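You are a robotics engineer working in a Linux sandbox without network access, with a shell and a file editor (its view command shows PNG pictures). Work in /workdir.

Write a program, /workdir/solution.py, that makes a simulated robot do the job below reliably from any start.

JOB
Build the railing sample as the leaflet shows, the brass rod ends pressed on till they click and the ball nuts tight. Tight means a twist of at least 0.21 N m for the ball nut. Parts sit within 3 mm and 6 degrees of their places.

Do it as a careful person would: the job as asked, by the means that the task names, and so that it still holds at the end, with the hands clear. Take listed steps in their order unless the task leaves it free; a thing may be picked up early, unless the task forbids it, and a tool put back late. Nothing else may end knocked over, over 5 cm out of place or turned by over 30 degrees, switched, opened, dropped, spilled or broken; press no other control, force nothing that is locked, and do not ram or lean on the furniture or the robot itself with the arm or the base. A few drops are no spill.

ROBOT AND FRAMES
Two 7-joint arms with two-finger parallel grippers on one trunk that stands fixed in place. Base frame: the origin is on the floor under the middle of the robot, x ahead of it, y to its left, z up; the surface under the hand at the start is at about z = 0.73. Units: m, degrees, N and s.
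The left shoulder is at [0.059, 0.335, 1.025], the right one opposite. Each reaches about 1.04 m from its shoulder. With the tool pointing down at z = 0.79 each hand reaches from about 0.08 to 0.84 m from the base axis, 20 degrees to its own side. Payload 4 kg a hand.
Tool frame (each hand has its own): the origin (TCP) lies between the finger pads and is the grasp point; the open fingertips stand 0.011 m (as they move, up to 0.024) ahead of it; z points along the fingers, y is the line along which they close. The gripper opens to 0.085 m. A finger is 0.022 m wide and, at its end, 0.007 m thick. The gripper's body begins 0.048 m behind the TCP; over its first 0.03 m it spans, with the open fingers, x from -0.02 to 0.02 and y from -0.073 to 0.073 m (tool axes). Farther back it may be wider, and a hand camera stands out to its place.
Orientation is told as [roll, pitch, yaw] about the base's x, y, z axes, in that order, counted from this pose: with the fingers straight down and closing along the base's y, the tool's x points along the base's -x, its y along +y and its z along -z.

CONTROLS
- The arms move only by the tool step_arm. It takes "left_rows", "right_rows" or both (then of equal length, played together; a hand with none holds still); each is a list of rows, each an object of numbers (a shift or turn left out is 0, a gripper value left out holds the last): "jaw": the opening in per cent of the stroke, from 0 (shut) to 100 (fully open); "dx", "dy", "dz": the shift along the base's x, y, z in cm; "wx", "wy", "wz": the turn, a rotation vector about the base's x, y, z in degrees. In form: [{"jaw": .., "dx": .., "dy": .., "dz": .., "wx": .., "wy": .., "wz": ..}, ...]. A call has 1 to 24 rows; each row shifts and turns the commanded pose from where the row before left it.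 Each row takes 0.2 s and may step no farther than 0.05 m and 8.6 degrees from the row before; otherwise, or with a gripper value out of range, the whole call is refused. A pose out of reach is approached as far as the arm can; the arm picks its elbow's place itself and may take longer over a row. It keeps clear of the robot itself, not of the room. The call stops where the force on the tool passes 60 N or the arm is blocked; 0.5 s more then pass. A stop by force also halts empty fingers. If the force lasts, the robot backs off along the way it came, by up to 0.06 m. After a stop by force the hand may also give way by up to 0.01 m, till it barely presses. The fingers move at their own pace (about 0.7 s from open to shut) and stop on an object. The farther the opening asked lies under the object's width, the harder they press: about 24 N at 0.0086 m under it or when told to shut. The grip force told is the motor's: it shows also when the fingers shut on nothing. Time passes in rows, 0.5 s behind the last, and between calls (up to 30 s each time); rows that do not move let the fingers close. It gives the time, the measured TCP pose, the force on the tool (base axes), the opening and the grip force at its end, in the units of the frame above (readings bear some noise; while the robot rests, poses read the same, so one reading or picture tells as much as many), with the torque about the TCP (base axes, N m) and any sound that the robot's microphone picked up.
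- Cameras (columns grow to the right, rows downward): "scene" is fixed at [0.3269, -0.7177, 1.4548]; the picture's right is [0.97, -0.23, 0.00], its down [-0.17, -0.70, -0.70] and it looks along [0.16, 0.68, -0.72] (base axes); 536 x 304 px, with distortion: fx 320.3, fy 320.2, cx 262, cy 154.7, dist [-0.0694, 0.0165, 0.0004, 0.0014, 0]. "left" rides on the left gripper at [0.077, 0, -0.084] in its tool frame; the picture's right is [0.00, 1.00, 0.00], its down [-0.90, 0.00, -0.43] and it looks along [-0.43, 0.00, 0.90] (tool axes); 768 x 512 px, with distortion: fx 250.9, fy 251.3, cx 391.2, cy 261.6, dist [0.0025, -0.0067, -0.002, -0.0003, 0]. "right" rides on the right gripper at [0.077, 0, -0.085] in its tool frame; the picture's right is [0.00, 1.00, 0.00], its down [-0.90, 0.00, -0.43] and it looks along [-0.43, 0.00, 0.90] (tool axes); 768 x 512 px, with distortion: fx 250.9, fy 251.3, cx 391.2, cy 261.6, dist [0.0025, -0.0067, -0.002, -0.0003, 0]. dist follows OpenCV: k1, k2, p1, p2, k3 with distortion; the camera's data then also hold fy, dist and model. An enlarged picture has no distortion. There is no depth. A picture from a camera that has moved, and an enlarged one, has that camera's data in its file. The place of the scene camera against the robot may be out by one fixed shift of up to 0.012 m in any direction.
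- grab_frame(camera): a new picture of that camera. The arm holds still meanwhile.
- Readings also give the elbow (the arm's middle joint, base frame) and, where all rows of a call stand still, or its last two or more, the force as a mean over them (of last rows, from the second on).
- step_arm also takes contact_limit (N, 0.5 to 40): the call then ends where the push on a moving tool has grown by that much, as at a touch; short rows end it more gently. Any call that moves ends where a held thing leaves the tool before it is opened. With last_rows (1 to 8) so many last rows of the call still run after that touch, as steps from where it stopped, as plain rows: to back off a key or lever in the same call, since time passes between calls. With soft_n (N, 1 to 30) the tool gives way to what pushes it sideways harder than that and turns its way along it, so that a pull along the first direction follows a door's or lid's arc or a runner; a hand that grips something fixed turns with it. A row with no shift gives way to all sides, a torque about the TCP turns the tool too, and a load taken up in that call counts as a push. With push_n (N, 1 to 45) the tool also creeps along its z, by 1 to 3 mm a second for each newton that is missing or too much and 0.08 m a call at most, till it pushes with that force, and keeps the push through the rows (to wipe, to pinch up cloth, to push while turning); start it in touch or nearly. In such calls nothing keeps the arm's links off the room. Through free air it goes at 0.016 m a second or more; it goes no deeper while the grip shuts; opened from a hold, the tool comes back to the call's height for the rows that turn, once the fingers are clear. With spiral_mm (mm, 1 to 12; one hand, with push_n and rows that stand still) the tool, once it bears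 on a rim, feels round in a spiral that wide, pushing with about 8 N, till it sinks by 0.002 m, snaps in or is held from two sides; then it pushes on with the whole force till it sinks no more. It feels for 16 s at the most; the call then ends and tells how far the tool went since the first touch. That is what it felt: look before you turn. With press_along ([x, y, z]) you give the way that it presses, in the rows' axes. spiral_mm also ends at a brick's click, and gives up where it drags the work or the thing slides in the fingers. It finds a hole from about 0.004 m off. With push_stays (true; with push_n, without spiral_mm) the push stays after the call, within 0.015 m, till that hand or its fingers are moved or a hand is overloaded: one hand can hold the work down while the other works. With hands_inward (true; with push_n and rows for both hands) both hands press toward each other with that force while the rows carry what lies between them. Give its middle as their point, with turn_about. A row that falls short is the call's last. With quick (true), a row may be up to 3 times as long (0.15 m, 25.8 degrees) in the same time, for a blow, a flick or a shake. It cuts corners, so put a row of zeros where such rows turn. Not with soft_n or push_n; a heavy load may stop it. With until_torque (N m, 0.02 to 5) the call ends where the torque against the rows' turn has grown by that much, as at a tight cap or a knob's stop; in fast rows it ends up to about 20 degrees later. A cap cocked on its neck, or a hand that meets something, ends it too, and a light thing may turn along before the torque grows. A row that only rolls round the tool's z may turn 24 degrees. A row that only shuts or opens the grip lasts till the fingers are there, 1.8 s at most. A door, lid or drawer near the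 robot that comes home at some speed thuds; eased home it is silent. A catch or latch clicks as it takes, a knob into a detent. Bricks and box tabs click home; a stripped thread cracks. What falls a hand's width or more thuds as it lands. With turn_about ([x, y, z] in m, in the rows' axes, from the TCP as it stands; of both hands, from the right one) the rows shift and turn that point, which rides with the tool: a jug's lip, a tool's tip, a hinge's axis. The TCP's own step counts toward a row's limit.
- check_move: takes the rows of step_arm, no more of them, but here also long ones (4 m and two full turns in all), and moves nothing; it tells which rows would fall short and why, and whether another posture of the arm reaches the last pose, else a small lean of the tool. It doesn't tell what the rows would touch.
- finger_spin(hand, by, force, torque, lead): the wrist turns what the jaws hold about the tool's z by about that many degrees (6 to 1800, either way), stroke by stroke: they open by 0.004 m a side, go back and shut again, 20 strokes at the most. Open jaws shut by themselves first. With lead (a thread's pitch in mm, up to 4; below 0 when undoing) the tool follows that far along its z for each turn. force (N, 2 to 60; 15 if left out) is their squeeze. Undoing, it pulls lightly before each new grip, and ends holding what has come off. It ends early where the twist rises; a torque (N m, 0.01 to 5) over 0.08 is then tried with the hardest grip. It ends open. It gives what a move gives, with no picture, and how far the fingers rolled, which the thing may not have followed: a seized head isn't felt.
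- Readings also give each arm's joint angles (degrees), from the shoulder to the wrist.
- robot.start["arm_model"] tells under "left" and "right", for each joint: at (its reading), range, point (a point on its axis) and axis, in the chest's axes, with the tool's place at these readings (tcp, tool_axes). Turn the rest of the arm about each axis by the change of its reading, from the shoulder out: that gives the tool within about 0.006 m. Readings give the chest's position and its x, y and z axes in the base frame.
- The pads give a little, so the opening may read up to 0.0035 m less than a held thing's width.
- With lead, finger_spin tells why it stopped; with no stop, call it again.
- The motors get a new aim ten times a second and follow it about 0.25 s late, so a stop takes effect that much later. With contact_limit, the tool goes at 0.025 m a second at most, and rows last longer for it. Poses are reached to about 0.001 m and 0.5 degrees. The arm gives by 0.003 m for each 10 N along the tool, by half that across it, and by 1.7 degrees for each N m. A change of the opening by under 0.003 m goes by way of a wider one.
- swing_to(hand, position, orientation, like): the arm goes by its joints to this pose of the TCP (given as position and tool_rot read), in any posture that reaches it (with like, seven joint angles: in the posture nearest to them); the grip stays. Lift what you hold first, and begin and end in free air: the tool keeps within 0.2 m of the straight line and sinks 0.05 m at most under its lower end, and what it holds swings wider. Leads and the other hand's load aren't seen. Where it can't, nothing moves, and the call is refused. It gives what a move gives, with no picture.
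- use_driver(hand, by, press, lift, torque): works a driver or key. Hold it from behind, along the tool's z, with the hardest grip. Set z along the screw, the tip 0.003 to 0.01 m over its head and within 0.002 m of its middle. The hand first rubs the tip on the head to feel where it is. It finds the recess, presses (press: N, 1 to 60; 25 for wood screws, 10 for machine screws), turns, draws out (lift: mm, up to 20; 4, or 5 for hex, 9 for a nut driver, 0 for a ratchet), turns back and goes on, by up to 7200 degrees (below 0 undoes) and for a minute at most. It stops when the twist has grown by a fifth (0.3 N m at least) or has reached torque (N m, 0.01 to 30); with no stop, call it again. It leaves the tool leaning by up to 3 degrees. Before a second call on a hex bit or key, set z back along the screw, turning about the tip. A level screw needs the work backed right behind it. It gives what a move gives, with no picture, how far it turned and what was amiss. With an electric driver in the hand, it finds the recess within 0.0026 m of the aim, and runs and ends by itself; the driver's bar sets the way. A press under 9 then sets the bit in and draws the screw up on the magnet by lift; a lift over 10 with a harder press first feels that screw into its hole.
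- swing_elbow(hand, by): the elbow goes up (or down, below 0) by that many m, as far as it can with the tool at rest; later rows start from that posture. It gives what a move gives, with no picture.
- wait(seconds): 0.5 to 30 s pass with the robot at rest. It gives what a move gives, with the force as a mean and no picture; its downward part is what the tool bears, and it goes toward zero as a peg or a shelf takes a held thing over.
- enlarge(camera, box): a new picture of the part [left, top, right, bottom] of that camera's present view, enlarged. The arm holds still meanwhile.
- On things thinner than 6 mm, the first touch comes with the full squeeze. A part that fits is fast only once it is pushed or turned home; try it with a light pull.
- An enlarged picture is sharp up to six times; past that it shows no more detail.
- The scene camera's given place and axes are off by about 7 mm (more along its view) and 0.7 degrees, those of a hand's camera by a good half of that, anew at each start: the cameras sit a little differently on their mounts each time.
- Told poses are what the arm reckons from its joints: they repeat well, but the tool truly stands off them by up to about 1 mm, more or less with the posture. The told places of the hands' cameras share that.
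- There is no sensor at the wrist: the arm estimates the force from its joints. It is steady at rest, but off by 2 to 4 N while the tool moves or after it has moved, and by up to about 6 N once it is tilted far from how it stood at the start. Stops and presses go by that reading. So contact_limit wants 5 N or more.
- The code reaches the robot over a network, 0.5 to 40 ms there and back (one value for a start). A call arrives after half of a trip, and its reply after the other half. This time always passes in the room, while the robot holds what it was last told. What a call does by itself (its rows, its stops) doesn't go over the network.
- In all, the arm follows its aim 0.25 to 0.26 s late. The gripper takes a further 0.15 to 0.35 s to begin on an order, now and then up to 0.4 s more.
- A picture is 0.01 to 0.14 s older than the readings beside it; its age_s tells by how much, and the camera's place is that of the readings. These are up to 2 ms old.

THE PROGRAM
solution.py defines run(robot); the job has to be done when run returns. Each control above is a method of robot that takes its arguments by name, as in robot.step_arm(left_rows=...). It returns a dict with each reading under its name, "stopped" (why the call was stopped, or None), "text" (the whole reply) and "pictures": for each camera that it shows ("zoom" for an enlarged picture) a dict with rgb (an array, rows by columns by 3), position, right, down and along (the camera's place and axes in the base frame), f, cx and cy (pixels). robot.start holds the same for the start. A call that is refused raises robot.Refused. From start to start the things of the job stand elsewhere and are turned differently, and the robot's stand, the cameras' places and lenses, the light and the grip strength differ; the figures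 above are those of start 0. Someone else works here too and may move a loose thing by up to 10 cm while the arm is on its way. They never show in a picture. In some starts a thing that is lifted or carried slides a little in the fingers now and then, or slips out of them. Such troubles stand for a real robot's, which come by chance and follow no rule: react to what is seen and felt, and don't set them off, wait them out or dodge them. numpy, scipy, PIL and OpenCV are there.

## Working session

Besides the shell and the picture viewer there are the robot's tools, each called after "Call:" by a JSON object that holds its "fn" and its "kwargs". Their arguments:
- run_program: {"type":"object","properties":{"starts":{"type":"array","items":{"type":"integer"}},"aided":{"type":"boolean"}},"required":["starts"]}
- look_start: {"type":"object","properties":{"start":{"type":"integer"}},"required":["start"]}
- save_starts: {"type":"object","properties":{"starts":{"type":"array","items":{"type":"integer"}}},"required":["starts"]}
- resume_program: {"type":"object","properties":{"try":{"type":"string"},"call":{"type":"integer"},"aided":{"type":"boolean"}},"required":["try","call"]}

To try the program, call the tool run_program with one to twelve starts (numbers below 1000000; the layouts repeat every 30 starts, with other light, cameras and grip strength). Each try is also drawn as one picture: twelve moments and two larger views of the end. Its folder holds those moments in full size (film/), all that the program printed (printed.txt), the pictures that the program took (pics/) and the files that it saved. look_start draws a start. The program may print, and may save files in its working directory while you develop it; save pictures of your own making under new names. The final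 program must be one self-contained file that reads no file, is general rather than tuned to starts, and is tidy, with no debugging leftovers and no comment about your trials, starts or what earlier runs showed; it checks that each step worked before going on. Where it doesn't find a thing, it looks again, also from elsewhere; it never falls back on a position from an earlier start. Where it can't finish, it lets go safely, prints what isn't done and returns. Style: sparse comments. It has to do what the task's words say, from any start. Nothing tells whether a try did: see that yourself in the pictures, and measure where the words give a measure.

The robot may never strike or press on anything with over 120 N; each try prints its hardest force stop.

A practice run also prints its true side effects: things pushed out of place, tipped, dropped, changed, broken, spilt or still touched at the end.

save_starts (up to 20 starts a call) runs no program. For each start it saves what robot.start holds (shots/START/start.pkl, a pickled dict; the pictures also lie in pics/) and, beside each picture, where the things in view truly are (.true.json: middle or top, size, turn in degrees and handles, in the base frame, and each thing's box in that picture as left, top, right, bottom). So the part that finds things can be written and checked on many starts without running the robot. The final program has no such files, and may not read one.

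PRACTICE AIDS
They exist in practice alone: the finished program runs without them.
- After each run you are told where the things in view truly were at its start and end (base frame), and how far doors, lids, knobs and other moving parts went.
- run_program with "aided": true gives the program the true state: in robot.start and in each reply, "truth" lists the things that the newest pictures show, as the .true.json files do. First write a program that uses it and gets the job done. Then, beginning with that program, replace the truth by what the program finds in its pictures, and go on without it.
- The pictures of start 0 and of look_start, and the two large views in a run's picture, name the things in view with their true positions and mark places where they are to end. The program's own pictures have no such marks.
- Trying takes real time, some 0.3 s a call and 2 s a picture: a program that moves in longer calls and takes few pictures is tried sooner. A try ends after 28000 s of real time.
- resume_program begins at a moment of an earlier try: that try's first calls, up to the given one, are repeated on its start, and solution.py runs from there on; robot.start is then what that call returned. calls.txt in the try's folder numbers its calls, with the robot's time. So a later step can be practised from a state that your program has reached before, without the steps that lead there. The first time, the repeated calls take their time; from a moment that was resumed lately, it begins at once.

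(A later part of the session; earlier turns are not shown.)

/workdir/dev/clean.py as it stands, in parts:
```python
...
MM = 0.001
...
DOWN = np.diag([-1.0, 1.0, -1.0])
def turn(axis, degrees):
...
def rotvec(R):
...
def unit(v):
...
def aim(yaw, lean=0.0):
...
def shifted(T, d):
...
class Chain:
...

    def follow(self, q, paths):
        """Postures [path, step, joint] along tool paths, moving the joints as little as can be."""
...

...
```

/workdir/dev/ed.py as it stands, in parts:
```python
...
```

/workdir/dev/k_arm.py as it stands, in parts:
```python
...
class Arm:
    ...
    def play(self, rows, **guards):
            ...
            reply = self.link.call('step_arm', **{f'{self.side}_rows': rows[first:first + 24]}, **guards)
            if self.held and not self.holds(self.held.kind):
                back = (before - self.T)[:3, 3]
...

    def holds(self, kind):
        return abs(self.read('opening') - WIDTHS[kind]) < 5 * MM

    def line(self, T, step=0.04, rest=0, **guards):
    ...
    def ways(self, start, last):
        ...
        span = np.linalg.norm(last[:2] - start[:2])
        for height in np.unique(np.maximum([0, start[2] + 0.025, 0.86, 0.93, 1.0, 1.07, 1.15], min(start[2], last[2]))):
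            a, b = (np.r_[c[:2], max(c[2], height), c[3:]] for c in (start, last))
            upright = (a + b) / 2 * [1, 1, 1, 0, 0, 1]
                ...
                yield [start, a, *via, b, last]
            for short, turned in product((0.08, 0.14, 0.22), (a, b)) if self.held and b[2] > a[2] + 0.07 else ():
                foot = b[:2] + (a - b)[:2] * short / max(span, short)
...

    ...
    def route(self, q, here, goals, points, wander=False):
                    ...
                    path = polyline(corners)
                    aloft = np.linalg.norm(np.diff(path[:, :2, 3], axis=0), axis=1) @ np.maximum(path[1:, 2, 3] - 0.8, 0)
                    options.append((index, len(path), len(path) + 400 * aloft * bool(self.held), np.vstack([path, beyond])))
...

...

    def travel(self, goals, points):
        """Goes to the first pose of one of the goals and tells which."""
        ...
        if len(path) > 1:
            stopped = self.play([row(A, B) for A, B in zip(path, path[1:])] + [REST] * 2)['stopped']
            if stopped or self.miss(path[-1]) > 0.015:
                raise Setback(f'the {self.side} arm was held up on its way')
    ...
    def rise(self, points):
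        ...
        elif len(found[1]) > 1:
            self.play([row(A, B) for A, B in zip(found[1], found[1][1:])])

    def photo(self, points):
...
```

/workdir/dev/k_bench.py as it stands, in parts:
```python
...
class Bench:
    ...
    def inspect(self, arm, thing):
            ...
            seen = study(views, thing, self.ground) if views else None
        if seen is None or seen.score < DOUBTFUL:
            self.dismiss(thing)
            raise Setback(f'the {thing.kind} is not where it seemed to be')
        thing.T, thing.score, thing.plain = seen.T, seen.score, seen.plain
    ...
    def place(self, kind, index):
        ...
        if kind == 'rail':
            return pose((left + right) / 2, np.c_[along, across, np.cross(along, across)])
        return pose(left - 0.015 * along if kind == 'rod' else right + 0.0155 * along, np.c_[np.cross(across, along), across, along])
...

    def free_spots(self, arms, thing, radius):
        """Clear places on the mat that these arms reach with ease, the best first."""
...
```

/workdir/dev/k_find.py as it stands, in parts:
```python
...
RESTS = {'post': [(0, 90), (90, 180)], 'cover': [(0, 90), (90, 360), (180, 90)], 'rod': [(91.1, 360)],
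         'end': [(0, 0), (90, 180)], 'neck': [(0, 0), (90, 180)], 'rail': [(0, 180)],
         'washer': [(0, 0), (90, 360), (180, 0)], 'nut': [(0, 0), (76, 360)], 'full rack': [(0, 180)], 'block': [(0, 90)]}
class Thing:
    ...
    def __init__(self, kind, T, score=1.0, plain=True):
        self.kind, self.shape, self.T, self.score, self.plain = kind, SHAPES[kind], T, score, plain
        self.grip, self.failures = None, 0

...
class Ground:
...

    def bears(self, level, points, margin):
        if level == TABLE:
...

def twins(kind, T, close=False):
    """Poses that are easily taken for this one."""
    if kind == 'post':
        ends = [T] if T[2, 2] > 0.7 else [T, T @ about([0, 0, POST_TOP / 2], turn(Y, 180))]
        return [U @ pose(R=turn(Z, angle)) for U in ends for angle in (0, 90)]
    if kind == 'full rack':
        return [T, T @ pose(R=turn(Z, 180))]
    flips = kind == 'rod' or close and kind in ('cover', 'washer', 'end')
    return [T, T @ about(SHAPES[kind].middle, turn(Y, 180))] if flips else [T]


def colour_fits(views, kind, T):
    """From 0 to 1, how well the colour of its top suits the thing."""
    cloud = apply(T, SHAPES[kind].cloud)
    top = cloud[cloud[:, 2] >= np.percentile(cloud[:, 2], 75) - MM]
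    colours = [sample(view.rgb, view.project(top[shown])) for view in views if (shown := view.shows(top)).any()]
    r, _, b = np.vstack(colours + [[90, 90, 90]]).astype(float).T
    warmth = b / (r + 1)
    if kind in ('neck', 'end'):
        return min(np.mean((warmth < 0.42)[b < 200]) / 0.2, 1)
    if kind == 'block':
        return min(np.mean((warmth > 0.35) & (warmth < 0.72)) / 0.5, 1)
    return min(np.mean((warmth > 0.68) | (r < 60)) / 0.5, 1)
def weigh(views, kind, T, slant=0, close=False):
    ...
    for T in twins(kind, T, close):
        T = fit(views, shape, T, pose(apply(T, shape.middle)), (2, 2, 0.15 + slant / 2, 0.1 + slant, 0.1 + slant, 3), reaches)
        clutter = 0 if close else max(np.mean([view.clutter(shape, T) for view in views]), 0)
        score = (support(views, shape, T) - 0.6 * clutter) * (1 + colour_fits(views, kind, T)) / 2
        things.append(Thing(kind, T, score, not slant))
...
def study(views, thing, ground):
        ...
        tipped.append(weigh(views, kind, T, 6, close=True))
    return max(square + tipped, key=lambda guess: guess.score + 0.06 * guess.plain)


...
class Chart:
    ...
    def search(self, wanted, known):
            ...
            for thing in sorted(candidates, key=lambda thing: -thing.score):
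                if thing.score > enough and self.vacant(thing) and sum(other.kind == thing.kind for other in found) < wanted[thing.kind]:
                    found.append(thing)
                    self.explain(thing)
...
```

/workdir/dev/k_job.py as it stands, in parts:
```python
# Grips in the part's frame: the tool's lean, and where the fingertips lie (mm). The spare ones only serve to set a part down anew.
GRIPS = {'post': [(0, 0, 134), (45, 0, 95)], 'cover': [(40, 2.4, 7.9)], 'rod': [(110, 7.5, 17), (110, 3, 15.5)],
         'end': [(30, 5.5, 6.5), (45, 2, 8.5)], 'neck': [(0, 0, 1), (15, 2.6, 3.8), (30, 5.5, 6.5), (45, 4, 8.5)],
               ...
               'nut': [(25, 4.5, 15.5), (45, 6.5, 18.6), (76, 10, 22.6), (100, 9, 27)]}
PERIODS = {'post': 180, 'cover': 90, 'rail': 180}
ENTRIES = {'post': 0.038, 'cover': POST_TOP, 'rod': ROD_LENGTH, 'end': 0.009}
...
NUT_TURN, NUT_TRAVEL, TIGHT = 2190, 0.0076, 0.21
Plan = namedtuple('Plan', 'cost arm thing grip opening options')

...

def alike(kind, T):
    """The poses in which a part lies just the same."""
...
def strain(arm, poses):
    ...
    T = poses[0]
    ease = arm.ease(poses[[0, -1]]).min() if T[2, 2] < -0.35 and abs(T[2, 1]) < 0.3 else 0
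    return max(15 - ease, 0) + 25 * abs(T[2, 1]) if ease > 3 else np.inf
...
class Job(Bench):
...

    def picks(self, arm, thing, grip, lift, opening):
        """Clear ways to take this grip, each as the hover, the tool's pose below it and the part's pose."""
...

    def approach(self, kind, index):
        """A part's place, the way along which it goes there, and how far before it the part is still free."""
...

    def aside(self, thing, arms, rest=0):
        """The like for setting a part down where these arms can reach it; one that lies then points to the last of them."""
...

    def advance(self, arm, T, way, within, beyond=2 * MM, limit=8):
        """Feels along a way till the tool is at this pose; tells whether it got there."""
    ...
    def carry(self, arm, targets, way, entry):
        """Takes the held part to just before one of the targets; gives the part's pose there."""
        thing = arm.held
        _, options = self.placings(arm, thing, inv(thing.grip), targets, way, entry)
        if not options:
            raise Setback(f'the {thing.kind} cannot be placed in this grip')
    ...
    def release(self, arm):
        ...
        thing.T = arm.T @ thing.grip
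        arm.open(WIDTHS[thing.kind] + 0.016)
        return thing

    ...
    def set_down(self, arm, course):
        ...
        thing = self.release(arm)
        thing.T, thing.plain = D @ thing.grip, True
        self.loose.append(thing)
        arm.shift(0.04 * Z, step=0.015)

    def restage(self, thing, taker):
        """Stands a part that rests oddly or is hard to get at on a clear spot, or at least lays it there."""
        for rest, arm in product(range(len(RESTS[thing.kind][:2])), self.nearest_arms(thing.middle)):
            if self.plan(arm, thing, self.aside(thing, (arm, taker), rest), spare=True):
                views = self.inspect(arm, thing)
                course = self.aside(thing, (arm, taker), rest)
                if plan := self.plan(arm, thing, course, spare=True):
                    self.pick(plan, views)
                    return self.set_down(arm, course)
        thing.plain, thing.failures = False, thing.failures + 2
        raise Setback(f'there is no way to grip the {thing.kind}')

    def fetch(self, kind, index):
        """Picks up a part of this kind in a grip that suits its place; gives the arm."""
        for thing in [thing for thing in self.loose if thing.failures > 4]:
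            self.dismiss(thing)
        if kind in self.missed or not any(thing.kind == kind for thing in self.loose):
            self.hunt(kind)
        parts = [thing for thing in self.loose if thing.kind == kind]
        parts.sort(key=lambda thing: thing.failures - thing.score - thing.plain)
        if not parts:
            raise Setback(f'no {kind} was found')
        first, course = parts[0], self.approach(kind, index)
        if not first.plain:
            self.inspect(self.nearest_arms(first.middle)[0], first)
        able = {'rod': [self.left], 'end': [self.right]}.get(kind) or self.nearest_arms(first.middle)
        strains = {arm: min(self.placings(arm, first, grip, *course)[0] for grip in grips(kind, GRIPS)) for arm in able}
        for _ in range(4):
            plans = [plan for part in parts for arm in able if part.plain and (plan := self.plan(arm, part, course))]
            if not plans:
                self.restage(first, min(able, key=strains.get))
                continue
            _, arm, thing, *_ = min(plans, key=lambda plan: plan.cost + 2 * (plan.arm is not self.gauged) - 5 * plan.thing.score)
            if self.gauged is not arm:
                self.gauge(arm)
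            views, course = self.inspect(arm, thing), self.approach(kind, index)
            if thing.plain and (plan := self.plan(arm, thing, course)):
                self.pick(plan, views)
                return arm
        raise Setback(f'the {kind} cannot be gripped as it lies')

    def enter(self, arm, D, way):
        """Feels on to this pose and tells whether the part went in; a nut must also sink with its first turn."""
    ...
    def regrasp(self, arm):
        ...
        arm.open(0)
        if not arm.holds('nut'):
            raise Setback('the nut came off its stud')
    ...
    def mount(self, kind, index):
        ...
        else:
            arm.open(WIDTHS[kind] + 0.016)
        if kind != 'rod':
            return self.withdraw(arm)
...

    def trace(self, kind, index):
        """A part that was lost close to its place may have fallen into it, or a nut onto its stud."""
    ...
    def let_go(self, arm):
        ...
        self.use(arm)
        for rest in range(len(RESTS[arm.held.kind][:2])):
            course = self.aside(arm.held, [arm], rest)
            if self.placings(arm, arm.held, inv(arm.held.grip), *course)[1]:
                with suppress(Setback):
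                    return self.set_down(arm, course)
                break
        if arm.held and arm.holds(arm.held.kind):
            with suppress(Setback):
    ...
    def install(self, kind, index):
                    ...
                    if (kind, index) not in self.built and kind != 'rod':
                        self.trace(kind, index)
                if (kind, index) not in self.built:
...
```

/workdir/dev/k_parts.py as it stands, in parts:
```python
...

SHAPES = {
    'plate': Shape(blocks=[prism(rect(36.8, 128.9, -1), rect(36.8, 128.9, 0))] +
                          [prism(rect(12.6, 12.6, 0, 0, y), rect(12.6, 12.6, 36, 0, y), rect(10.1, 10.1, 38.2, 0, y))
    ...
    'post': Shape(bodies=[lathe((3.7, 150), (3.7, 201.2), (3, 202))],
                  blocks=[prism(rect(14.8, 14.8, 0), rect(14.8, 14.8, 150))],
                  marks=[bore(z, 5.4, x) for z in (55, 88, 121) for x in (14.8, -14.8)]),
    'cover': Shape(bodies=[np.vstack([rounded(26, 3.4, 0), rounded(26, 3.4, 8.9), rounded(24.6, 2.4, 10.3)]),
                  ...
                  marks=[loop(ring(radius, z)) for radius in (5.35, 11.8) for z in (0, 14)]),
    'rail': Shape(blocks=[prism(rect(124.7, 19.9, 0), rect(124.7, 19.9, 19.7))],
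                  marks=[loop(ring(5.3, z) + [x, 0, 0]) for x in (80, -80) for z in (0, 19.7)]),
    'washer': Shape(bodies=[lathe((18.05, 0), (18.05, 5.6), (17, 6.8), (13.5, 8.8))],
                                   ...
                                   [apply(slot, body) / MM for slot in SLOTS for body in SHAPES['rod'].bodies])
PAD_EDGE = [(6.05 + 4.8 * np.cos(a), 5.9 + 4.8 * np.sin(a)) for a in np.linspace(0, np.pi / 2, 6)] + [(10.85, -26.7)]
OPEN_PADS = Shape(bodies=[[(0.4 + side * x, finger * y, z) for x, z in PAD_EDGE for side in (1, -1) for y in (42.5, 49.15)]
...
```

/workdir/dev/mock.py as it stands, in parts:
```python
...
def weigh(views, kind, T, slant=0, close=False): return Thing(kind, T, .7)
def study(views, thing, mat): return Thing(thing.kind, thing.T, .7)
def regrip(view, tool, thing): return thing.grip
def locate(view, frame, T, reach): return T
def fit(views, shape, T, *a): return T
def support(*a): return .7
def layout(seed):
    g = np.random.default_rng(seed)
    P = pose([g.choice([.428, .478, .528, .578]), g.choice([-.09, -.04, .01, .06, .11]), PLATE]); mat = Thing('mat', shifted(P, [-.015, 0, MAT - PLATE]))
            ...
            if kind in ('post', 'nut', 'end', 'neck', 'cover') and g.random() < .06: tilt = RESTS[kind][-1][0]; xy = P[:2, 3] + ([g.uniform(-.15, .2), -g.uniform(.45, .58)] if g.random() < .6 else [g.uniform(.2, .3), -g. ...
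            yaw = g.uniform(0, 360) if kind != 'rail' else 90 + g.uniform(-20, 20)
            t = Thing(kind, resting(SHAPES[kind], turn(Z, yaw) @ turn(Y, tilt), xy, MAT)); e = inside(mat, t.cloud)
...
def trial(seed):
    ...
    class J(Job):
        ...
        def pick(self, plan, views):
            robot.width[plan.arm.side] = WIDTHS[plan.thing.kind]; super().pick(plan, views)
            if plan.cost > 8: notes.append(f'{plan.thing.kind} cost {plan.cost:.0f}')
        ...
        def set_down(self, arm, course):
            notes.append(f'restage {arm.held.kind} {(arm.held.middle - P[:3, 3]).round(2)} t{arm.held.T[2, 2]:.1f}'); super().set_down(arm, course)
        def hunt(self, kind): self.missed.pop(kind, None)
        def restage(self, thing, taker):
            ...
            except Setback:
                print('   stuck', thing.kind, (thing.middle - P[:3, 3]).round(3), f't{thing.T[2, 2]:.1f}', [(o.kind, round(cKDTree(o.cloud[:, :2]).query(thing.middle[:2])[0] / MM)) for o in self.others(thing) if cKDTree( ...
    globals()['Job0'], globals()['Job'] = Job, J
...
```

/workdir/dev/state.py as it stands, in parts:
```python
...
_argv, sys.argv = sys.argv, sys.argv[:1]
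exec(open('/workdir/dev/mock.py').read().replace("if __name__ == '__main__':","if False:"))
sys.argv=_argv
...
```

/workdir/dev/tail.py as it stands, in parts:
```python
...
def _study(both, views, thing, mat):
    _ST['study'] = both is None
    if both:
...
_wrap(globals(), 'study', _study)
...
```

View /workdir/pics/a.png

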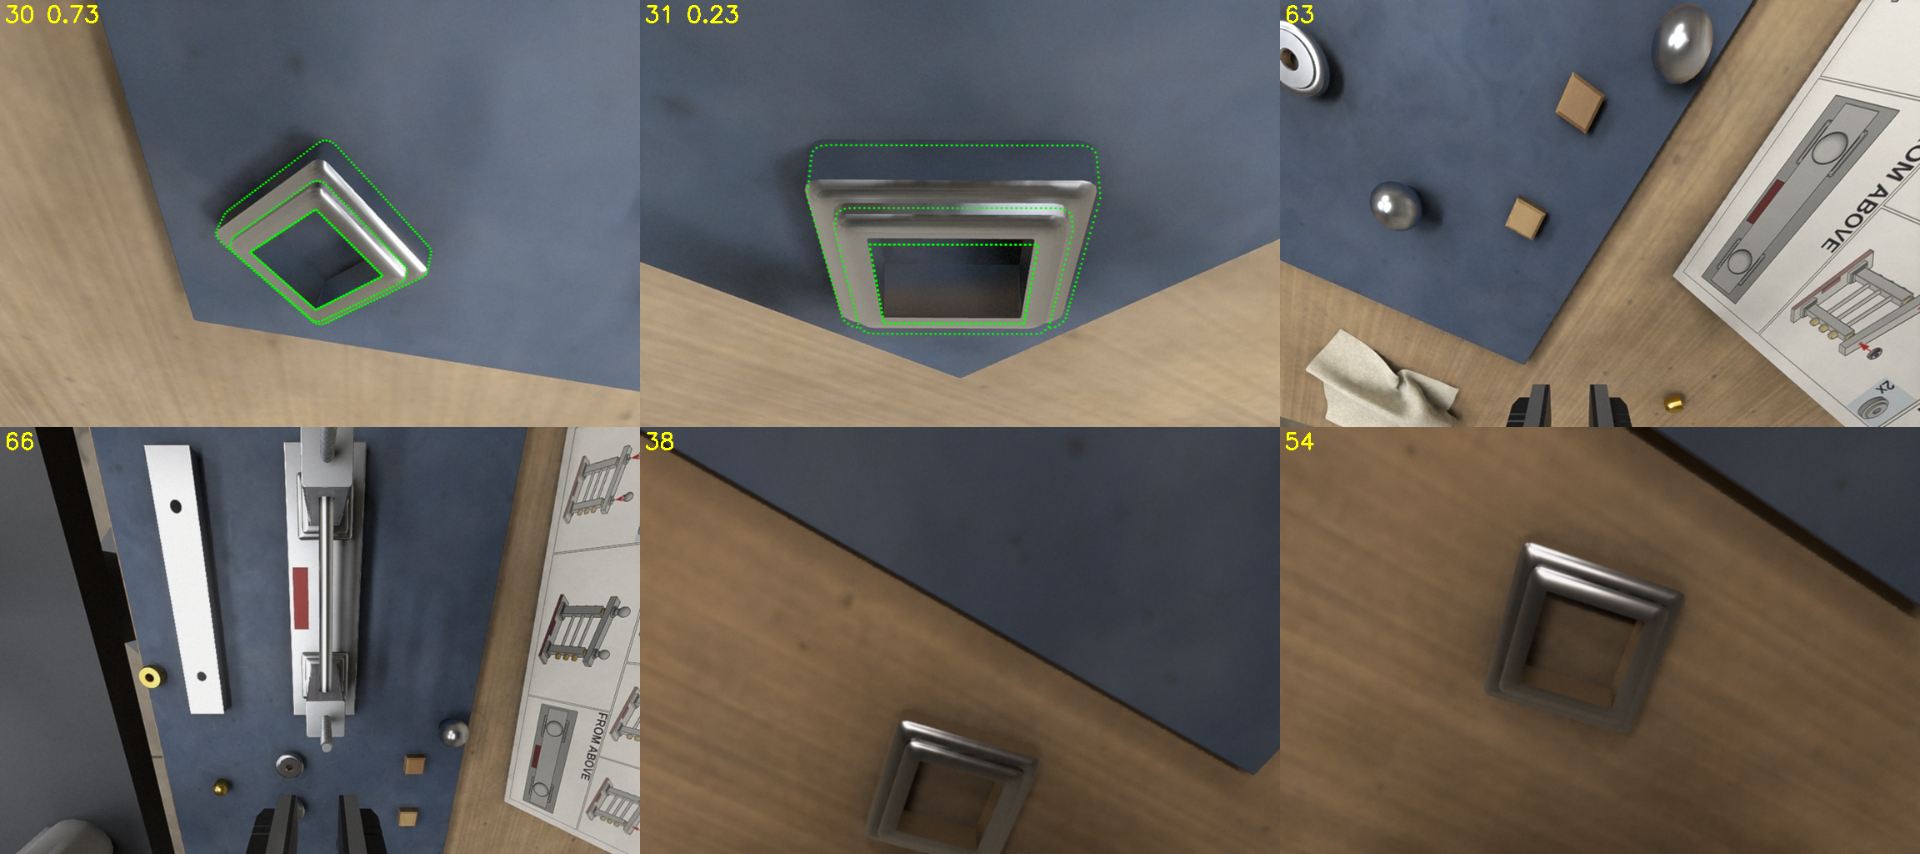

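```bash
cd /workdir; rm -rf dev_v2; cp -r dev dev_v2; cat > /tmp/e.py <<'E'
exec(open('/workdir/dev/ed.py').read())
# ---- parts
p='/workdir/dev/k_parts.py'; s=open(p).read()
s=sub(s,"""    'rail': Shape(blocks=[prism(rect(124.7, 19.9, 0), rect(124.7, 19.9, 19.7))],
                  marks=[loop(ring(5.3, z) + [x, 0, 0]) for x in (80, -80) for z in (0, 19.7)]),""",
"""    'rail': Shape(blocks=[prism(rect(19.9, 124.7, 0), rect(19.9, 124.7, 19.7))],
                  marks=[loop(ring(5.3, z) + [0, y, 0]) for y in (80, -80) for z in (0, 19.7)]),""")
s=sub(s,"""SHAPES = {
""","""CROSS_HOLES = np.vstack([bore(z / MM, 5.4, x) for z in HOLES for x in (14.8, -14.8)])

SHAPES = {
""")
s=sub(s,"""
CROSS_HOLES""","""CROSS_HOLES""") if False else s
s=sub(s,"""                  blocks=[prism(rect(14.8, 14.8, 0), rect(14.8, 14.8, 150))],
                  marks=[bore(z, 5.4, x) for z in (55, 88, 121) for x in (14.8, -14.8)]),""",
"""                  blocks=[prism(rect(14.8, 14.8, 0), rect(14.8, 14.8, 150))], marks=[CROSS_HOLES]),""")
s=sub(s,"PAD_EDGE =","""BORES = copy(SHAPES['post'])
BORES.bodies, BORES.marks = [], CROSS_HOLES * MM
PAD_EDGE =""")
s=sub(s,"0.034}\n\nCROSS","0.034}\nCROSS")
open(p,'w').write(s)

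# ---- find
p='/workdir/dev/k_find.py'; s=open(p).read()
s=sub(s,"'rail': [(0, 180)],","'rail': [(0, 180), (90, 180)],")
s=sub(s,"self.grip, self.failures = None, 0","self.grip, self.width, self.failures = None, None, 0")
s=between(s,"def twins(","def colour_fits",'''def twins(kind, T, close=False):
    """Poses that are easily taken for this one."""
    if kind == 'post':
        return [T] if T[2, 2] > 0.7 else [T, T @ about([0, 0, POST_TOP / 2], turn(Y, 180))]
    if kind == 'full rack':
        return [T, T @ pose(R=turn(Z, 180))]
    flips = kind == 'rod' or close and kind in ('cover', 'washer', 'end')
    return [T, T @ about(SHAPES[kind].middle, turn(Y, 180))] if flips else [T]


def drilled(views, T):
    """A post's pose, turned by a quarter if its cross holes show on the other faces."""
    def vote(view, T):
        eye = apply(inv(T), view.eye) - HOLES[1] * Z
        pixels = (abs(eye[0]) - 0.015) / np.linalg.norm(eye) * 0.011 * view.scale(apply(T, HOLES[1] * Z))
        scores, share = view.agreement(BORES, T, grid((0.6, 0.6), (0.6, 0.6), (0.6, 0.6)) * MM)
        return (scores.max() - 0.12) * share * np.clip((pixels - 1.5) / 6, 0, 1)

    return max((T, T @ pose(R=turn(Z, 90))), key=lambda T: sum(vote(view, T) for view in views))


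''')
s=sub(s,"""0.1 + slant, 0.1 + slant, 3), reaches)
""","""0.1 + slant, 0.1 + slant, 3), reaches)
        T = drilled(views, T) if kind == 'post' else T
""")
s=sub(s,"""    return max(square + tipped, key=lambda guess: guess.score + 0.06 * guess.plain)
""","""    return max(filter(ground.carries, square + tipped), key=lambda guess: guess.score + 0.06 * guess.plain, default=None)
""")
s=sub(s,"""    def bears(self""","""    def carries(self, thing):
        \"\"\"Whether a pose keeps clear of the levels under it.\"\"\"
        cloud = thing.cloud
        levels = np.select([inside(self.plate, cloud) > 5 * MM, inside(self.mat, cloud) > 8 * MM], [PLATE, MAT], TABLE)
        return (cloud[:, 2] > levels - 6 * MM).all()

    def bears(self""")
s=sub(s,"""                if thing.score > enough and self.vacant(thing) and sum(other.kind == thing.kind for other in found) < wanted[thing.kind]:
""","""                room = sum(other.kind == thing.kind for other in found) < wanted[thing.kind]
                if thing.score > enough and room and self.vacant(thing):
""")
open(p,'w').write(s)

# ---- arm
p='/workdir/dev/k_arm.py'; s=open(p).read()
s=sub(s,"if self.held and not self.holds(self.held.kind):","if self.held and not self.holds(self.held.width):")
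s=sub(s,"""    def holds(self, kind):
        return abs(self.read('opening') - WIDTHS[kind]) < 5 * MM
""","""    def holds(self, width):
        return max(width - 5 * MM, 2 * MM) < self.read('opening') < width + 5 * MM
""")
s=sub(s,"""        for height in np.unique(np.maximum([0, start[2] + 0.025, 0.86, 0.93, 1.0, 1.07, 1.15], min(start[2], last[2]))):
""","""        lifts = start[2] + np.array([0.012, 0.025, 0.045] if self.held else [0.025])
        for height in np.unique(np.maximum([0, *lifts, 0.86, 0.93, 1.0, 1.07, 1.15], min(start[2], last[2]))):
""")
s=sub(s,"b[2] > a[2] + 0.07 else ()","b[2] > a[2] + 0.025 else ()")
s=sub(s,"@ np.maximum(path[1:, 2, 3] - 0.8, 0)","@ (path[1:, 2, 3] - min(start[2], last[2]) + 0.03)")
s=sub(s,"""            stopped = self.play([row(A, B) for A, B in zip(path, path[1:])] + [REST] * 2)['stopped']
            if stopped or""","""            if self.trace(path)['stopped'] or""")
s=sub(s,"""            self.play([row(A, B) for A, B in zip(found[1], found[1][1:])])
""","""            self.trace(found[1])
""")
s=sub(s,"""    def travel(self""","""    def trace(self, path):
        \"\"\"Follows a path, at half speed with a load.\"\"\"
        parts = 2 if self.held else 1
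        return self.play([row(A, B, 1 / parts) for A, B in zip(path, path[1:]) for _ in range(parts)] + [REST] * 2)

    def travel(self""")
s=s.replace('self.trace(','self.follow(').replace('def trace(','def follow(')
open(p,'w').write(s)

# ---- bench
p='/workdir/dev/k_bench.py'; s=open(p).read()
s=sub(s,"""        if seen is None or seen.score < DOUBTFUL:
            self.dismiss(thing)
""","""        if seen is None or seen.score < np.clip(0.7 * thing.score, DOUBTFUL, SURE):
            (self.dismiss if thing.score < SURE else self.lose)(thing)
""")
s=sub(s,"np.c_[along, across, np.cross(along, across)])","np.c_[-across, along, np.cross(along, across)])")
s=between(s,"    def free_spots(",None,'''    def free_spots(self, arms, thing, R):
        """The two best poses in which a part that is turned so lies clear on the mat, in easy reach of these arms."""
        spots, points = apply(self.mat.T, grid((0.17, 0.02), (0.41, 0.02), None)), self.cloud(thing)
        footprint = apply(resting(thing.shape, R, np.zeros(2), MAT), thing.shape.cloud)[:, :2]
        footprints = spots[:, None, :2] + np.unique(footprint.round(2), axis=0)
        low, tall = (cKDTree(cloud[:, :2]).query(footprints)[0].min(axis=1) for cloud in (points, points[points[:, 2] > 0.82]))
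        room = np.minimum.reduce([low, tall - 0.04, inside(self.mat, footprints).min(axis=1) + 0.01])
        ease = np.min([arm.ease([pose(spot + 0.15 * Z, DOWN) for spot in spots]) for arm in arms], axis=0)
        merit = np.minimum(room, 0.06) + np.minimum(ease, 30) * MM + np.minimum(inside(self.mat, spots), 0.12) / 3
        chosen = []
        for k in np.argsort(-merit):
            if room[k] > 0.012 and ease[k] > 10 and len(chosen) < 2 and all(np.linalg.norm(spots[k] - other) > 0.1 for other in chosen):
                chosen.append(spots[k])
        return [resting(thing.shape, R, spot[:2], MAT) for spot in chosen]
''')
open(p,'w').write(s)

# ---- job
p='/workdir/dev/k_job.py'; s=open(p).read()
s=between(s,"GRIPS = {","PERIODS =",'''GRIPS = {'post': [(0, 0, 134), (45, 0, 95), (65, 5, 105)], 'cover': [(40, 2.4, 7.9)], 'rod': [(110, 7.5, 17), (110, 3, 15.5)],
         'end': [(30, 5.5, 6.5), (45, 2, 8.5)], 'neck': [(0, 0, 1), (15, 2.6, 3.8), (30, 5.5, 6.5), (45, 4, 8.5)],
         'rail': [(0, 0, 2), (20, 0, 6)], 'washer': [(0, 0, 0.2), (20, 7, 3.8)], 'nut': [(0, 0, 14)]}
SPARE_GRIPS = {'post': [(30, 5, 125), (-62, -5, 105), (62, 5, 70), (90, 6, 80), (90, 6, 50), (90, 6, 115), (115, 3, 80)],
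               'cover': [(0, 0, 1), (20, 0, 5), (-90, -8, 6), (90, 8, 6), (-140, -2.4, 6.1), (135, 2.4, 5.7), (180, 0, 13)],
               'rod': [(90, 4, 90), (90, 4, 50), (90, 4, 130)], 'end': [(0, 0, 2), (90, 8, 9), (115, 4.5, 11), (150, 5.5, 14)],
               'neck': [(90, 9, 7.3), (115, 7, 10)], 'rail': [(0, 30, 2), (0, -30, 2), (0, 60, 2), (0, -60, 2)],
               'washer': [(35, 7, 6.5), (-90, -7, 3), (90, 7, 3), (-140, -7, 1.5), (135, 7.5, 0.6), (180, 0, 8.5)],
               'nut': [(25, 4.5, 15.5), (45, 6.5, 18.6), (76, 10, 22.6), (100, 9, 27)]}
# Tilts at which a part may be set down, the best first; a flat one falls on its foot from a slant.
TILTS = {kind: [tilt for tilt, _ in RESTS[kind]] for kind in PARTS} | dict.fromkeys(('cover', 'washer', 'rail'), [0, 30, 55, 72, 90])
''')
s=between(s,"Plan = namedtuple","def alike(",'''Grip = namedtuple('Grip', 'cost T width gap lift proper')
Plan = namedtuple('Plan', 'cost arm thing grip options')


def grips(kind, spare=False):
    """The grips that are made for a kind, each with a wide and a narrow gap beside the part."""
    for rank, (lean, x, z) in enumerate(SPARE_GRIPS[kind] * spare + GRIPS[kind]):
        T = pose([x * MM, 0, z * MM], aim(0, lean)) @ pose(-fingertip(WIDTHS[kind]) * Z)
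        for yaw, (cost, gap) in product({'post': (0, 90), 'rail': (90,)}.get(kind, (0,)), ((0, 0.016), (5, 0.009))):
            cost += rank * (1 if kind == 'post' else 3)
            yield Grip(cost, pose(R=turn(Z, yaw)) @ T, WIDTHS[kind], gap, (6 if spare else 2) * MM, True)


def makeshifts(thing):
    """Grips from straight above, across whatever side of the part is narrow enough."""
    for yaw, share, depth in product(range(0, 360, 10), (0.5, 0.35, 0.65, 0.2, 0.8), (0.9, 0.58)):
        cloud = thing.cloud @ aim(yaw)
        x = cloud[:, 0].min() + share * np.ptp(cloud[:, 0])
        band = cloud[np.abs(cloud[:, 0] - x) < 0.011]
        low, size = band.min(axis=0), np.ptp(band, axis=0)
        if size[1] < 0.066:
            tcp = [x, low[1] + size[1] / 2, low[2] + min(depth * size[2], 0.028) - fingertip(size[1])]
            cost = size[1] / MM / 2 + 30 * abs(share - 0.5) - 15 * depth
            yield Grip(cost + 15, inv(thing.T) @ pose(R=aim(yaw)) @ pose(tcp), size[1], 0.012, 2 * MM, False)


''')
s=sub(s,"abs(T[2, 1]) < 0.3 else 0","abs(T[2, 1]) < 0.72 else 0")
s=between(s,"    def picks(self","    def approach(",'''    def picks(self, arm, thing, grip):
        """Clear ways to take this grip, each as the hover, the tool's pose below it and the part's pose."""
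        racks = [other for other in self.fixtures if other.kind == 'rack' and thing.kind == 'rod']
        obstacles, top, options = self.cloud(*racks, *[thing] * grip.proper), thing.cloud[:, 2].max(), []
        hand, shut = hand_shape(round((grip.width + grip.gap) / MM)), hand_shape(round(grip.width / MM))
        local = np.vstack([hand.cloud, hand.vertices, shut.vertices])
        for T in alike(thing.kind, thing.T) if grip.proper else [thing.T]:
            points = apply(T @ grip.T, local)
            rise = max((self.ground.height(points) + np.where(local[:, 2] > -0.015, 0.3 * MM, 6 * MM) - points[:, 2]).max(), 0)
            height = max(top - points[:, 2].min() + 0.025, 0.05)
            poses = np.array([shifted(T @ grip.T, (rise + z) * Z) for z in np.linspace(height, 0, 5)])
            cost = strain(arm, poses) if rise <= grip.lift else np.inf
            if cost < np.inf and (room := hand.clearance(poses, obstacles, 0.008)) > (2.5 if grip.proper else 1) * MM:
                options.append((cost + (rise + 0.008 - room) / MM, (poses[0], poses[-1], T)))
        return easiest(options)

    def placings(self, arm, thing, grip, targets, way, entry):
        """Clear ways to bring the part to one of the targets in this grip, each as the hover and the tool's last pose."""
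        hand, obstacles, options = hand_shape(round(grip.width / MM) + 16), self.cloud(thing), []
        short = ROD_STOP if thing.kind == 'rod' and entry else 0.0
        sinking, gap = (0, 2.5 * MM) if grip.proper else (0.012, MM)
        for D in [T @ grip.T for target in targets for T in alike(thing.kind, target)]:
            if D[2, 2] < 0:
                poses = np.array([shifted(D, -way * d) for d in np.linspace(entry + 0.025, max(short, 0.007), 6)])
                sunk = max(MAT - 2 * MM - apply(D, hand.vertices)[:, 2].min(), 0)
                cost = strain(arm, poses) + 3 * sunk / MM if sunk <= sinking else np.inf
                if cost < np.inf and hand.clearance(poses, obstacles, 0.004) > gap:
                    options.append((cost, (poses[0], shifted(D, -way * short))))
        return easiest(options)

    def ways_to_place(self, arm, course):
        """The like for the part in the hand, as it sits there."""
        return self.placings(arm, arm.held, Grip(0, inv(arm.held.grip), arm.held.width, 0, 0, False), *course)[1]

''')
s=between(s,"    def aside(self","    def advance(",'''    def aside(self, thing, arms, tilt):
        """The like for setting a part down where these arms can reach it; one that must lie then points to the last of them."""
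        kind, spins = thing.kind, (0, 90) if thing.kind == 'post' and tilt else (0,)
        yaws = np.arange(0, 360 if tilt else PERIODS.get(kind, 1), 45) + np.random.uniform(-20, 20)
        if tilt and kind in ('post', 'end', 'neck', 'nut'):
            x, y, _ = arms[-1].chain.shoulder - self.mat.middle
            yaws = yaws[:3] - 45 + np.degrees(np.arctan2(y / 2, x))
        poses = [T for yaw in yaws for T in self.free_spots(arms, thing, turn(Z, yaw) @ turn(Y, tilt))]
        return [T @ pose(R=turn(Z, spin)) for T in poses for spin in spins], -Z, 0.0

    def plan(self, arm, thing, course, choices):
        """The least awkward of these grips in which the arm can both pick the part up and take it on its course."""
        best = Plan(np.inf, arm, thing, None, None)
        for grip in sorted(choices, key=lambda grip: grip.cost):
            if best.cost > grip.cost + 2:
                cost, options = self.picks(arm, thing, grip)
                cost += grip.cost
                if cost < best.cost:
                    cost += self.placings(arm, thing, grip, *course)[0]
                    best = min(best, Plan(cost, arm, thing, grip, options), key=lambda plan: plan.cost)
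        return best if best.options else None

    def pick(self, plan, views):
        _, arm, thing, grip, options = plan
        kind = thing.kind
        arm.open(grip.width + grip.gap)
        hover, G, T = options[arm.travel([option[:2] for option in options], self.obstacles(arm))]
        view = arm.photo(thing.box(0.015)).among(self.others(thing))
        views, thing.failures = views[-3:] + [view], thing.failures + 1
        seen = weigh(views, kind, T, 0 if thing.plain else 2, close=True)
        actual = nearest(kind, seen.T, T)
        if np.trace(actual[:3, :3].T @ T[:3, :3]) < 2.97 or np.linalg.norm(seen.middle - thing.middle) > 0.004:
            actual = T
        there = view.agreement(thing.shape, actual, grid((1.5, 0.5), (1.5, 0.5), None) * MM)[0].max() > DOUBTFUL + 0.05
        if not there and thing.failures % 3 or kind == 'post' and drilled(views, actual) is not actual:
            thing.plain = False
            raise Setback(f'the {kind} does not lie as it seemed to')
        G, thing.T = actual @ inv(T) @ G, actual
        arm.settle(shifted(G, min(hover[2, 3] - G[2, 3] - 0.02, 0.05) * Z), 0.6 * MM)
        if not self.advance(arm, G, -Z, 1.5 * MM, 0.0):
            self.unseen = np.vstack([self.unseen, apply(arm.T, [[0, y * (arm.read('opening') / 2 + 0.004), 0.022] for y in (1, -1)])])
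            raise Setback(f'the fingers met something beside the {kind}')
        arm.open(0)
        thing.width = grip.width if grip.proper else float(arm.read('opening'))
        if not arm.holds(thing.width):
            thing.plain = False
            raise Setback(f'the fingers missed the {kind}')
        off = inv(thing.T @ grip.T) @ arm.T
        thing.grip = inv(grip.T @ pose(off[:3, 3] * [1, 0, 1], turn(Y, np.degrees(rotvec(off[:3, :3])[1]))))
        if kind == 'washer' and abs(thing.T[2, 3] - RAISED) < 2 * MM:
            self.fixtures.append(Thing('block', shifted(thing.T, -0.012 * Z)))
        self.loose.remove(thing)
        arm.held, thing.failures = thing, 0
        arm.shift(0.025 * Z, step=0.01)

''')
s=sub(s,"""        thing = arm.held
        _, options = self.placings(arm, thing, inv(thing.grip), targets, way, entry)
""","""        thing, options = arm.held, self.ways_to_place(arm, (targets, way, entry))
""")
s=sub(s,"""        arm.open(WIDTHS[thing.kind] + 0.016)
        return thing""","""        arm.open(thing.width + 0.016)
        return thing""")
s=sub(s,"""        thing.T, thing.plain = D @ thing.grip, True
""","""        thing.T = D @ thing.grip
        thing.plain = abs(thing.T[2, 2] - np.cos(np.radians(TILTS[thing.kind][0]))) < 0.05
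""")
s=between(s,"    def restage(self","    def enter(",'''    def restage(self, thing, taker):
        """Stands a part that rests oddly or is hard to get at on a clear spot, or at least lays it there."""
        for source in (lambda: grips(thing.kind, True), lambda: makeshifts(thing)):
            for tilt, arm in product(TILTS[thing.kind], self.nearest_arms(thing.middle)):
                course = self.aside(thing, (arm, taker), tilt)
                if self.plan(arm, thing, course, source()):
                    views = self.inspect(arm, thing)
                    if plan := self.plan(arm, thing, course, source()):
                        self.pick(plan, views)
                        return self.set_down(arm, course)
        thing.plain, thing.failures = False, thing.failures + 2 * (thing.score < SURE)
        raise Setback(f'there is no way to grip the {thing.kind}')

    def candidates(self, kind):
        """The loose parts of a kind, the surest first; one that has come to lie on the plate goes before all."""
        for thing in [thing for thing in self.loose if thing.failures > 4]:
            self.dismiss(thing)
        if kind in self.missed or not any(thing.kind == kind for thing in self.loose):
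            self.hunt(kind)
        parts = sorted((thing for thing in self.loose if thing.kind == kind), key=lambda part: part.failures - part.score - part.plain)
        if not parts:
            raise Setback(f'no {kind} was found')
        return [part for part in parts if inside(self.plate, part.cloud).max() > -3 * MM] or parts

    def fetch(self, kind, index):
        """Picks up a part of this kind in a grip that suits its place; gives the arm."""
        parts, course = self.candidates(kind), self.approach(kind, index)
        first = parts[0]
        able = {'rod': [self.left], 'end': [self.right]}.get(kind) or self.nearest_arms(first.middle)
        for _ in range(5):
            if not first.plain:
                self.inspect(self.nearest_arms(first.middle)[0], first)
            plans = [plan for part in parts for arm in able if part.plain and (plan := self.plan(arm, part, course, grips(kind)))]
            if not plans:
                self.restage(first, min(able, key=lambda arm: min(self.placings(arm, first, grip, *course)[0] for grip in grips(kind))))
                continue
            _, arm, thing, *_ = min(plans, key=lambda plan: plan.cost + 2 * (plan.arm is not self.gauged) - 5 * plan.thing.score)
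            if self.gauged is not arm:
                self.gauge(arm)
            views, course = self.inspect(arm, thing), self.approach(kind, index)
            if thing.plain and (plan := self.plan(arm, thing, course, grips(kind))):
                self.pick(plan, views)
                return arm
        raise Setback(f'the {kind} cannot be gripped as it lies')

''')
s=sub(s,"if not arm.holds('nut'):","if not arm.holds(WIDTHS['nut']):")
s=sub(s,"            arm.open(WIDTHS[kind] + 0.016)\n","            arm.open(thing.width + 0.016)\n")
s=sub(s,"""        for rest in range(len(RESTS[arm.held.kind][:2])):
            course = self.aside(arm.held, [arm], rest)
            if self.placings(arm, arm.held, inv(arm.held.grip), *course)[1]:
""","""        for tilt in TILTS[arm.held.kind]:
            course = self.aside(arm.held, [arm], tilt)
            if self.ways_to_place(arm, course):
""")
s=s.replace("arm.holds(arm.held.kind)","arm.holds(arm.held.width)")
open(p,'w').write(s)

p='/workdir/dev/tail.py'; s=open(p).read()
s=sub(s,"lambda r, J, arm, thing, course, spare=False: _say('  plan', arm.side, thing.kind, 'spare' * spare, thing.middle / MM, r and (round(r.cost), round(float(np.degrees(np.arccos(-r.grip[2, 2])))), len(r.options), round(r.opening / MM))))",
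"lambda r, J, arm, thing, course, choices: _say('  plan', arm.side, thing.kind, f'aside {np.degrees(np.arccos(np.clip(course[0][0][2, 2], -1, 1))):.0f}' if course[0] and not course[2] else '', thing.middle / MM, r and (round(r.cost), round(float(np.degrees(np.arccos(np.clip(-r.grip.T[2, 2], -1, 1))))), len(r.options), round((r.grip.width + r.grip.gap) / MM), r.grip.proper)))")
s=sub(s,"    if both:\n        r = both[1]; _say('  study'","    if both and both[1]:\n        r = both[1]; _say('  study'")
open(p,'w').write(s)

p='/workdir/dev/mock.py'; s=open(p).read()
s=sub(s,"else 90 + g.uniform(-20, 20)","else g.uniform(-20, 20)")
s=sub(s,"robot.width[plan.arm.side] = WIDTHS[plan.thing.kind]","robot.width[plan.arm.side] = plan.grip.width")
s=sub(s,"[len(self.aside(thing, (a, taker))[0]) for a in self.arms]","[len(self.aside(thing, (a, taker), 0)[0]) for a in self.arms]")
s=sub(s,"def support(*a): return .7","def support(*a): return .7\ndef drilled(views, T): return T\nView.agreement = lambda *a: (np.array([.7]), 1)")
s=sub(s,"def study(views, thing, mat): return Thing(thing.kind, thing.T, .7)","""def study(views, thing, mat):
    tilt = np.degrees(np.arccos(np.clip(thing.T[2, 2], -1, 1)))
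    if thing.kind in ('cover', 'washer', 'rail') and 20 < tilt < 78 and getattr(thing, 'put', 0):
        axis = unit(np.cross(thing.T[:3, 2], Z)); return Thing(thing.kind, resting(thing.shape, turn(axis, tilt) @ thing.T[:3, :3], thing.middle[:2], MAT), .7)
    return Thing(thing.kind, thing.T, .7, any(abs(tilt - t) < 2 for t, _ in RESTS[thing.kind]))""")
s=sub(s,"t{arm.held.T[2, 2]:.1f}'); super().set_down(arm, course)","t{arm.held.T[2, 2]:.1f}>{course[0][0][2, 2]:.1f}'); arm.held.put = 1; super().set_down(arm, course)")
open(p,'w').write(s)
E
python /tmp/e.py; sh dev/mk.sh None; sed -i 's/rect(124.7, 19.9/rect(19.9, 124.7/' /dev/null; sh dev/pm.sh 7 8 1 2
```

```text
1774 clean.py
7 [0.578 0.06 ] t 1060 calls 486 pics 112 cpu 82 ['cover cost 12', 'restage cover [-0.04 -0.47 -0.02] t-1.0>0.3', 'cover cost 12', 'restage cover [ 0.17 -0.56 -0.02] t-1.0>0.3', 'restage end [ 0.3  -0.42 -0.01] t0.0>0.0', 'restage nut [ 0.05 -0.2   0.01] t1.0>
8 [ 0.528 -0.04 ] t 916 calls 415 pics 93 cpu 69 ['cover cost 12', 'restage cover [ 0.27 -0.45 -0.02] t-1.0>0.3']
1 [0.478 0.01 ] t 894 calls 427 pics 91 cpu 52 ['restage nut [-0.02 -0.51 -0.01] t0.2>1.0']
   LIMIT right [  -6.   69. -102.   64.   76.  110. -168.] [  -6.   68. -101.   64.   74.  108. -188.] ['install', 'mount', 'screw', 'roll']
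   LIMIT right [  -6.   69. -102.   64.   75.  109. -174.] [  -6.   69. -101.   64.   75.  109. -180.] ['install', 'mount', 'screw', 'twist']
   UNWIND right None ['gauge', 'look'] q [  -5.   66. -103.   60.   75.  112. -172.] from [ 0.58 -0.12  1.01] to [ 0.54 -0.04  1.08] 3 joints elbow [1, 1, 1, 1, 0]
   LIMIT right [  -3.   64. -103.   55.   74.  115. -170.] [  -1.   61. -103.   49.   74.  118. -167.] ['unwind', 'rise', 'shift', 'line']
   swing right
2 [ 0.578 -0.04 ] t 1058 calls 609 pics 92 cpu 68 ['restage nut [ 0.21 -0.34 -0.01] t0.2>1.0']sed: couldn't edit /dev/null: not a regular file
```

```bash
cd /workdir; cat /tmp/m7.txt | cut -c1-700; cat > /tmp/a.py <<'E'
import sys; sys.argv=['x']
exec(open('/workdir/dev/mock.py').read())
print(np.degrees(Chain(START,'right').low),np.degrees(Chain(START,'right').high))
_r=Arm.roll
def roll(self,d,s=0.):
    q=self.read('joint angles').round(); r=_r(self,d,s); print(self.side,round(d),q,self.read('joint angles').round()); return r
Arm.roll=roll
trial(2)
E
python /tmp/a.py | cut -c1-140 | sed -n '1,200p' | awk 'NR<8 || (NR>18 && NR<50)'
```

```text
the sample is built
7 [0.578 0.06 ] t 1060 calls 486 pics 112 cpu 82 ['cover cost 12', 'restage cover [-0.04 -0.47 -0.02] t-1.0>0.3', 'cover cost 12', 'restage cover [ 0.17 -0.56 -0.02] t-1.0>0.3', 'restage end [ 0.3  -0.42 -0.01] t0.0>0.0', 'restage nut [ 0.05 -0.2   0.01] t1.0>1.0']
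[-175. -126. -175.    2. -175. -117. -175.] [175. 126. 175. 145. 175. 117. 175.]
right -185 [ 25.  56. -48.  32.  38. 100. -18.] [ 22.  60. -69.  32.  57. 105. 162.]
right 340 [ 20.  61. -69.  38.  56. 101. 159.] [  29.   51.  -21.   39.   16.   91. -167.]
right -345 [  29.   51.  -21.   39.   16.   91. -167.] [ 19.  62. -71.  38.  58. 101. 164.]
right 340 [ 19.  62. -71.  38.  58. 101. 164.] [  29.   52.  -23.   39.   18.   91. -163.]
right -340 [  29.   52.  -23.   39.   18.   91. -163.] [ 19.  62. -72.  38.  59. 102. 164.]
right 340 [ 19.  62. -72.  38.  59. 102. 164.] [  28.   52.  -24.   39.   19.   91. -163.]
right 18 [ 19.  62. -72.  39.  59. 101. 101.] [ 19.  61. -70.  39.  57. 100.  84.]
right -70 [  -6.   59.  -88.   59.   62.  104. -147.] [ -5.  63. -97.  60.  70. 109. -80.]
right 85 [ -6.  66. -97.  63.  70. 106. -81.] [  -7.   60.  -87.   63.   62.  100. -163.]
right -120 [  -7.   60.  -87.   63.   62.  100. -163.] [  -6.   68. -101.   64.   74.  109.  -48.]
right 120 [  -6.   68. -101.   64.   74.  109.  -48.] [  -7.   61.  -88.   64.   63.  101. -164.]
right -110 [  -7.   61.  -88.   64.   63.  101. -164.] [  -6.   68. -101.   64.   74.  109.  -58.]
right 110 [  -6.   68. -101.   64.   74.  109.  -58.] [  -7.   61.  -89.   64.   64.  101. -164.]
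right -105 [  -7.   61.  -89.   64.   64.  101. -164.] [  -6.   68. -101.   64.   74.  109.  -63.]
right 105 [  -6.   68. -101.   64.   74.  109.  -63.] [  -7.   62.  -90.   64.   64.  102. -164.]
right -100 [  -7.   62.  -90.   64.   64.  102. -164.] [  -6.   68. -101.   64.   74.  109.  -68.]
right 100 [  -6.   68. -101.   64.   74.  109.  -68.] [  -7.   62.  -90.   64.   65.  102. -165.]
right -90 [  -7.   62.  -90.   64.   65.  102. -165.] [  -6.   68. -101.   64.   74.  109.  -78.]
right 90 [  -6.   68. -101.   64.   74.  109.  -78.] [  -7.   63.  -91.   64.   66.  103. -165.]
right -85 [  -7.   63.  -91.   64.   66.  103. -165.] [  -6.   68. -101.   64.   74.  109.  -83.]
right 85 [  -6.   68. -101.   64.   74.  109.  -83.] [  -7.   63.  -92.   64.   66.  103. -165.]
right -80 [  -7.   63.  -92.   64.   66.  103. -165.] [  -6.   68. -101.   64.   74.  109.  -88.]
right 80 [  -6.   68. -101.   64.   74.  109.  -88.] [  -7.   64.  -93.   64.   67.  103. -165.]
right -75 [  -7.   64.  -93.   64.   67.  103. -165.] [  -6.   68. -101.   64.   74.  109.  -93.]
right 75 [  -6.   68. -101.   64.   74.  109.  -93.] [  -7.   64.  -93.   64.   67.  104. -166.]
right -70 [  -7.   64.  -93.   64.   67.  104. -166.] [  -6.   68. -101.   64.   74.  109.  -98.]
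right 70 [  -6.   68. -101.   64.   74.  109.  -98.] [  -7.   64.  -94.   64.   68.  104. -166.]
right -70 [  -7.   64.  -94.   64.   68.  104. -166.] [  -6.   68. -101.   64.   74.  109.  -98.]
right 70 [  -6.   68. -101.   64.   74.  109.  -98.] [  -7.   64.  -94.   64.   68.  104. -166.]
right -65 [  -7.   64.  -94.   64.   68.  104. -166.] [  -6.   68. -101.   64.   74.  109. -103.]
right 65 [  -6.   68. -101.   64.   74.  109. -103.] [  -7.   65.  -95.   64.   69.  105. -166.]
right -60 [  -7.   65.  -95.   64.   69.  105. -166.] [  -6.   68. -101.   64.   74.  109. -108.]
right 60 [  -6.   68. -101.   64.   74.  109. -108.] [  -7.   65.  -95.   64.   69.  105. -166.]
right -55 [  -7.   65.  -95.   64.   69.  105. -166.] [  -6.   68. -101.   64.   74.  109. -113.]
right 55 [  -6.   68. -101.   64.   74.  109. -113.] [  -7.   65.  -95.   64.   69.  105. -166.]
right -55 [  -7.   65.  -95.   64.   69.  105. -166.] [  -6.   68. -101.   64.   74.  109. -113.]
right 55 [  -6.   68. -101.   64.   74.  109. -113.] [  -7.   65.  -96.   64.   70.  105. -166.]
```

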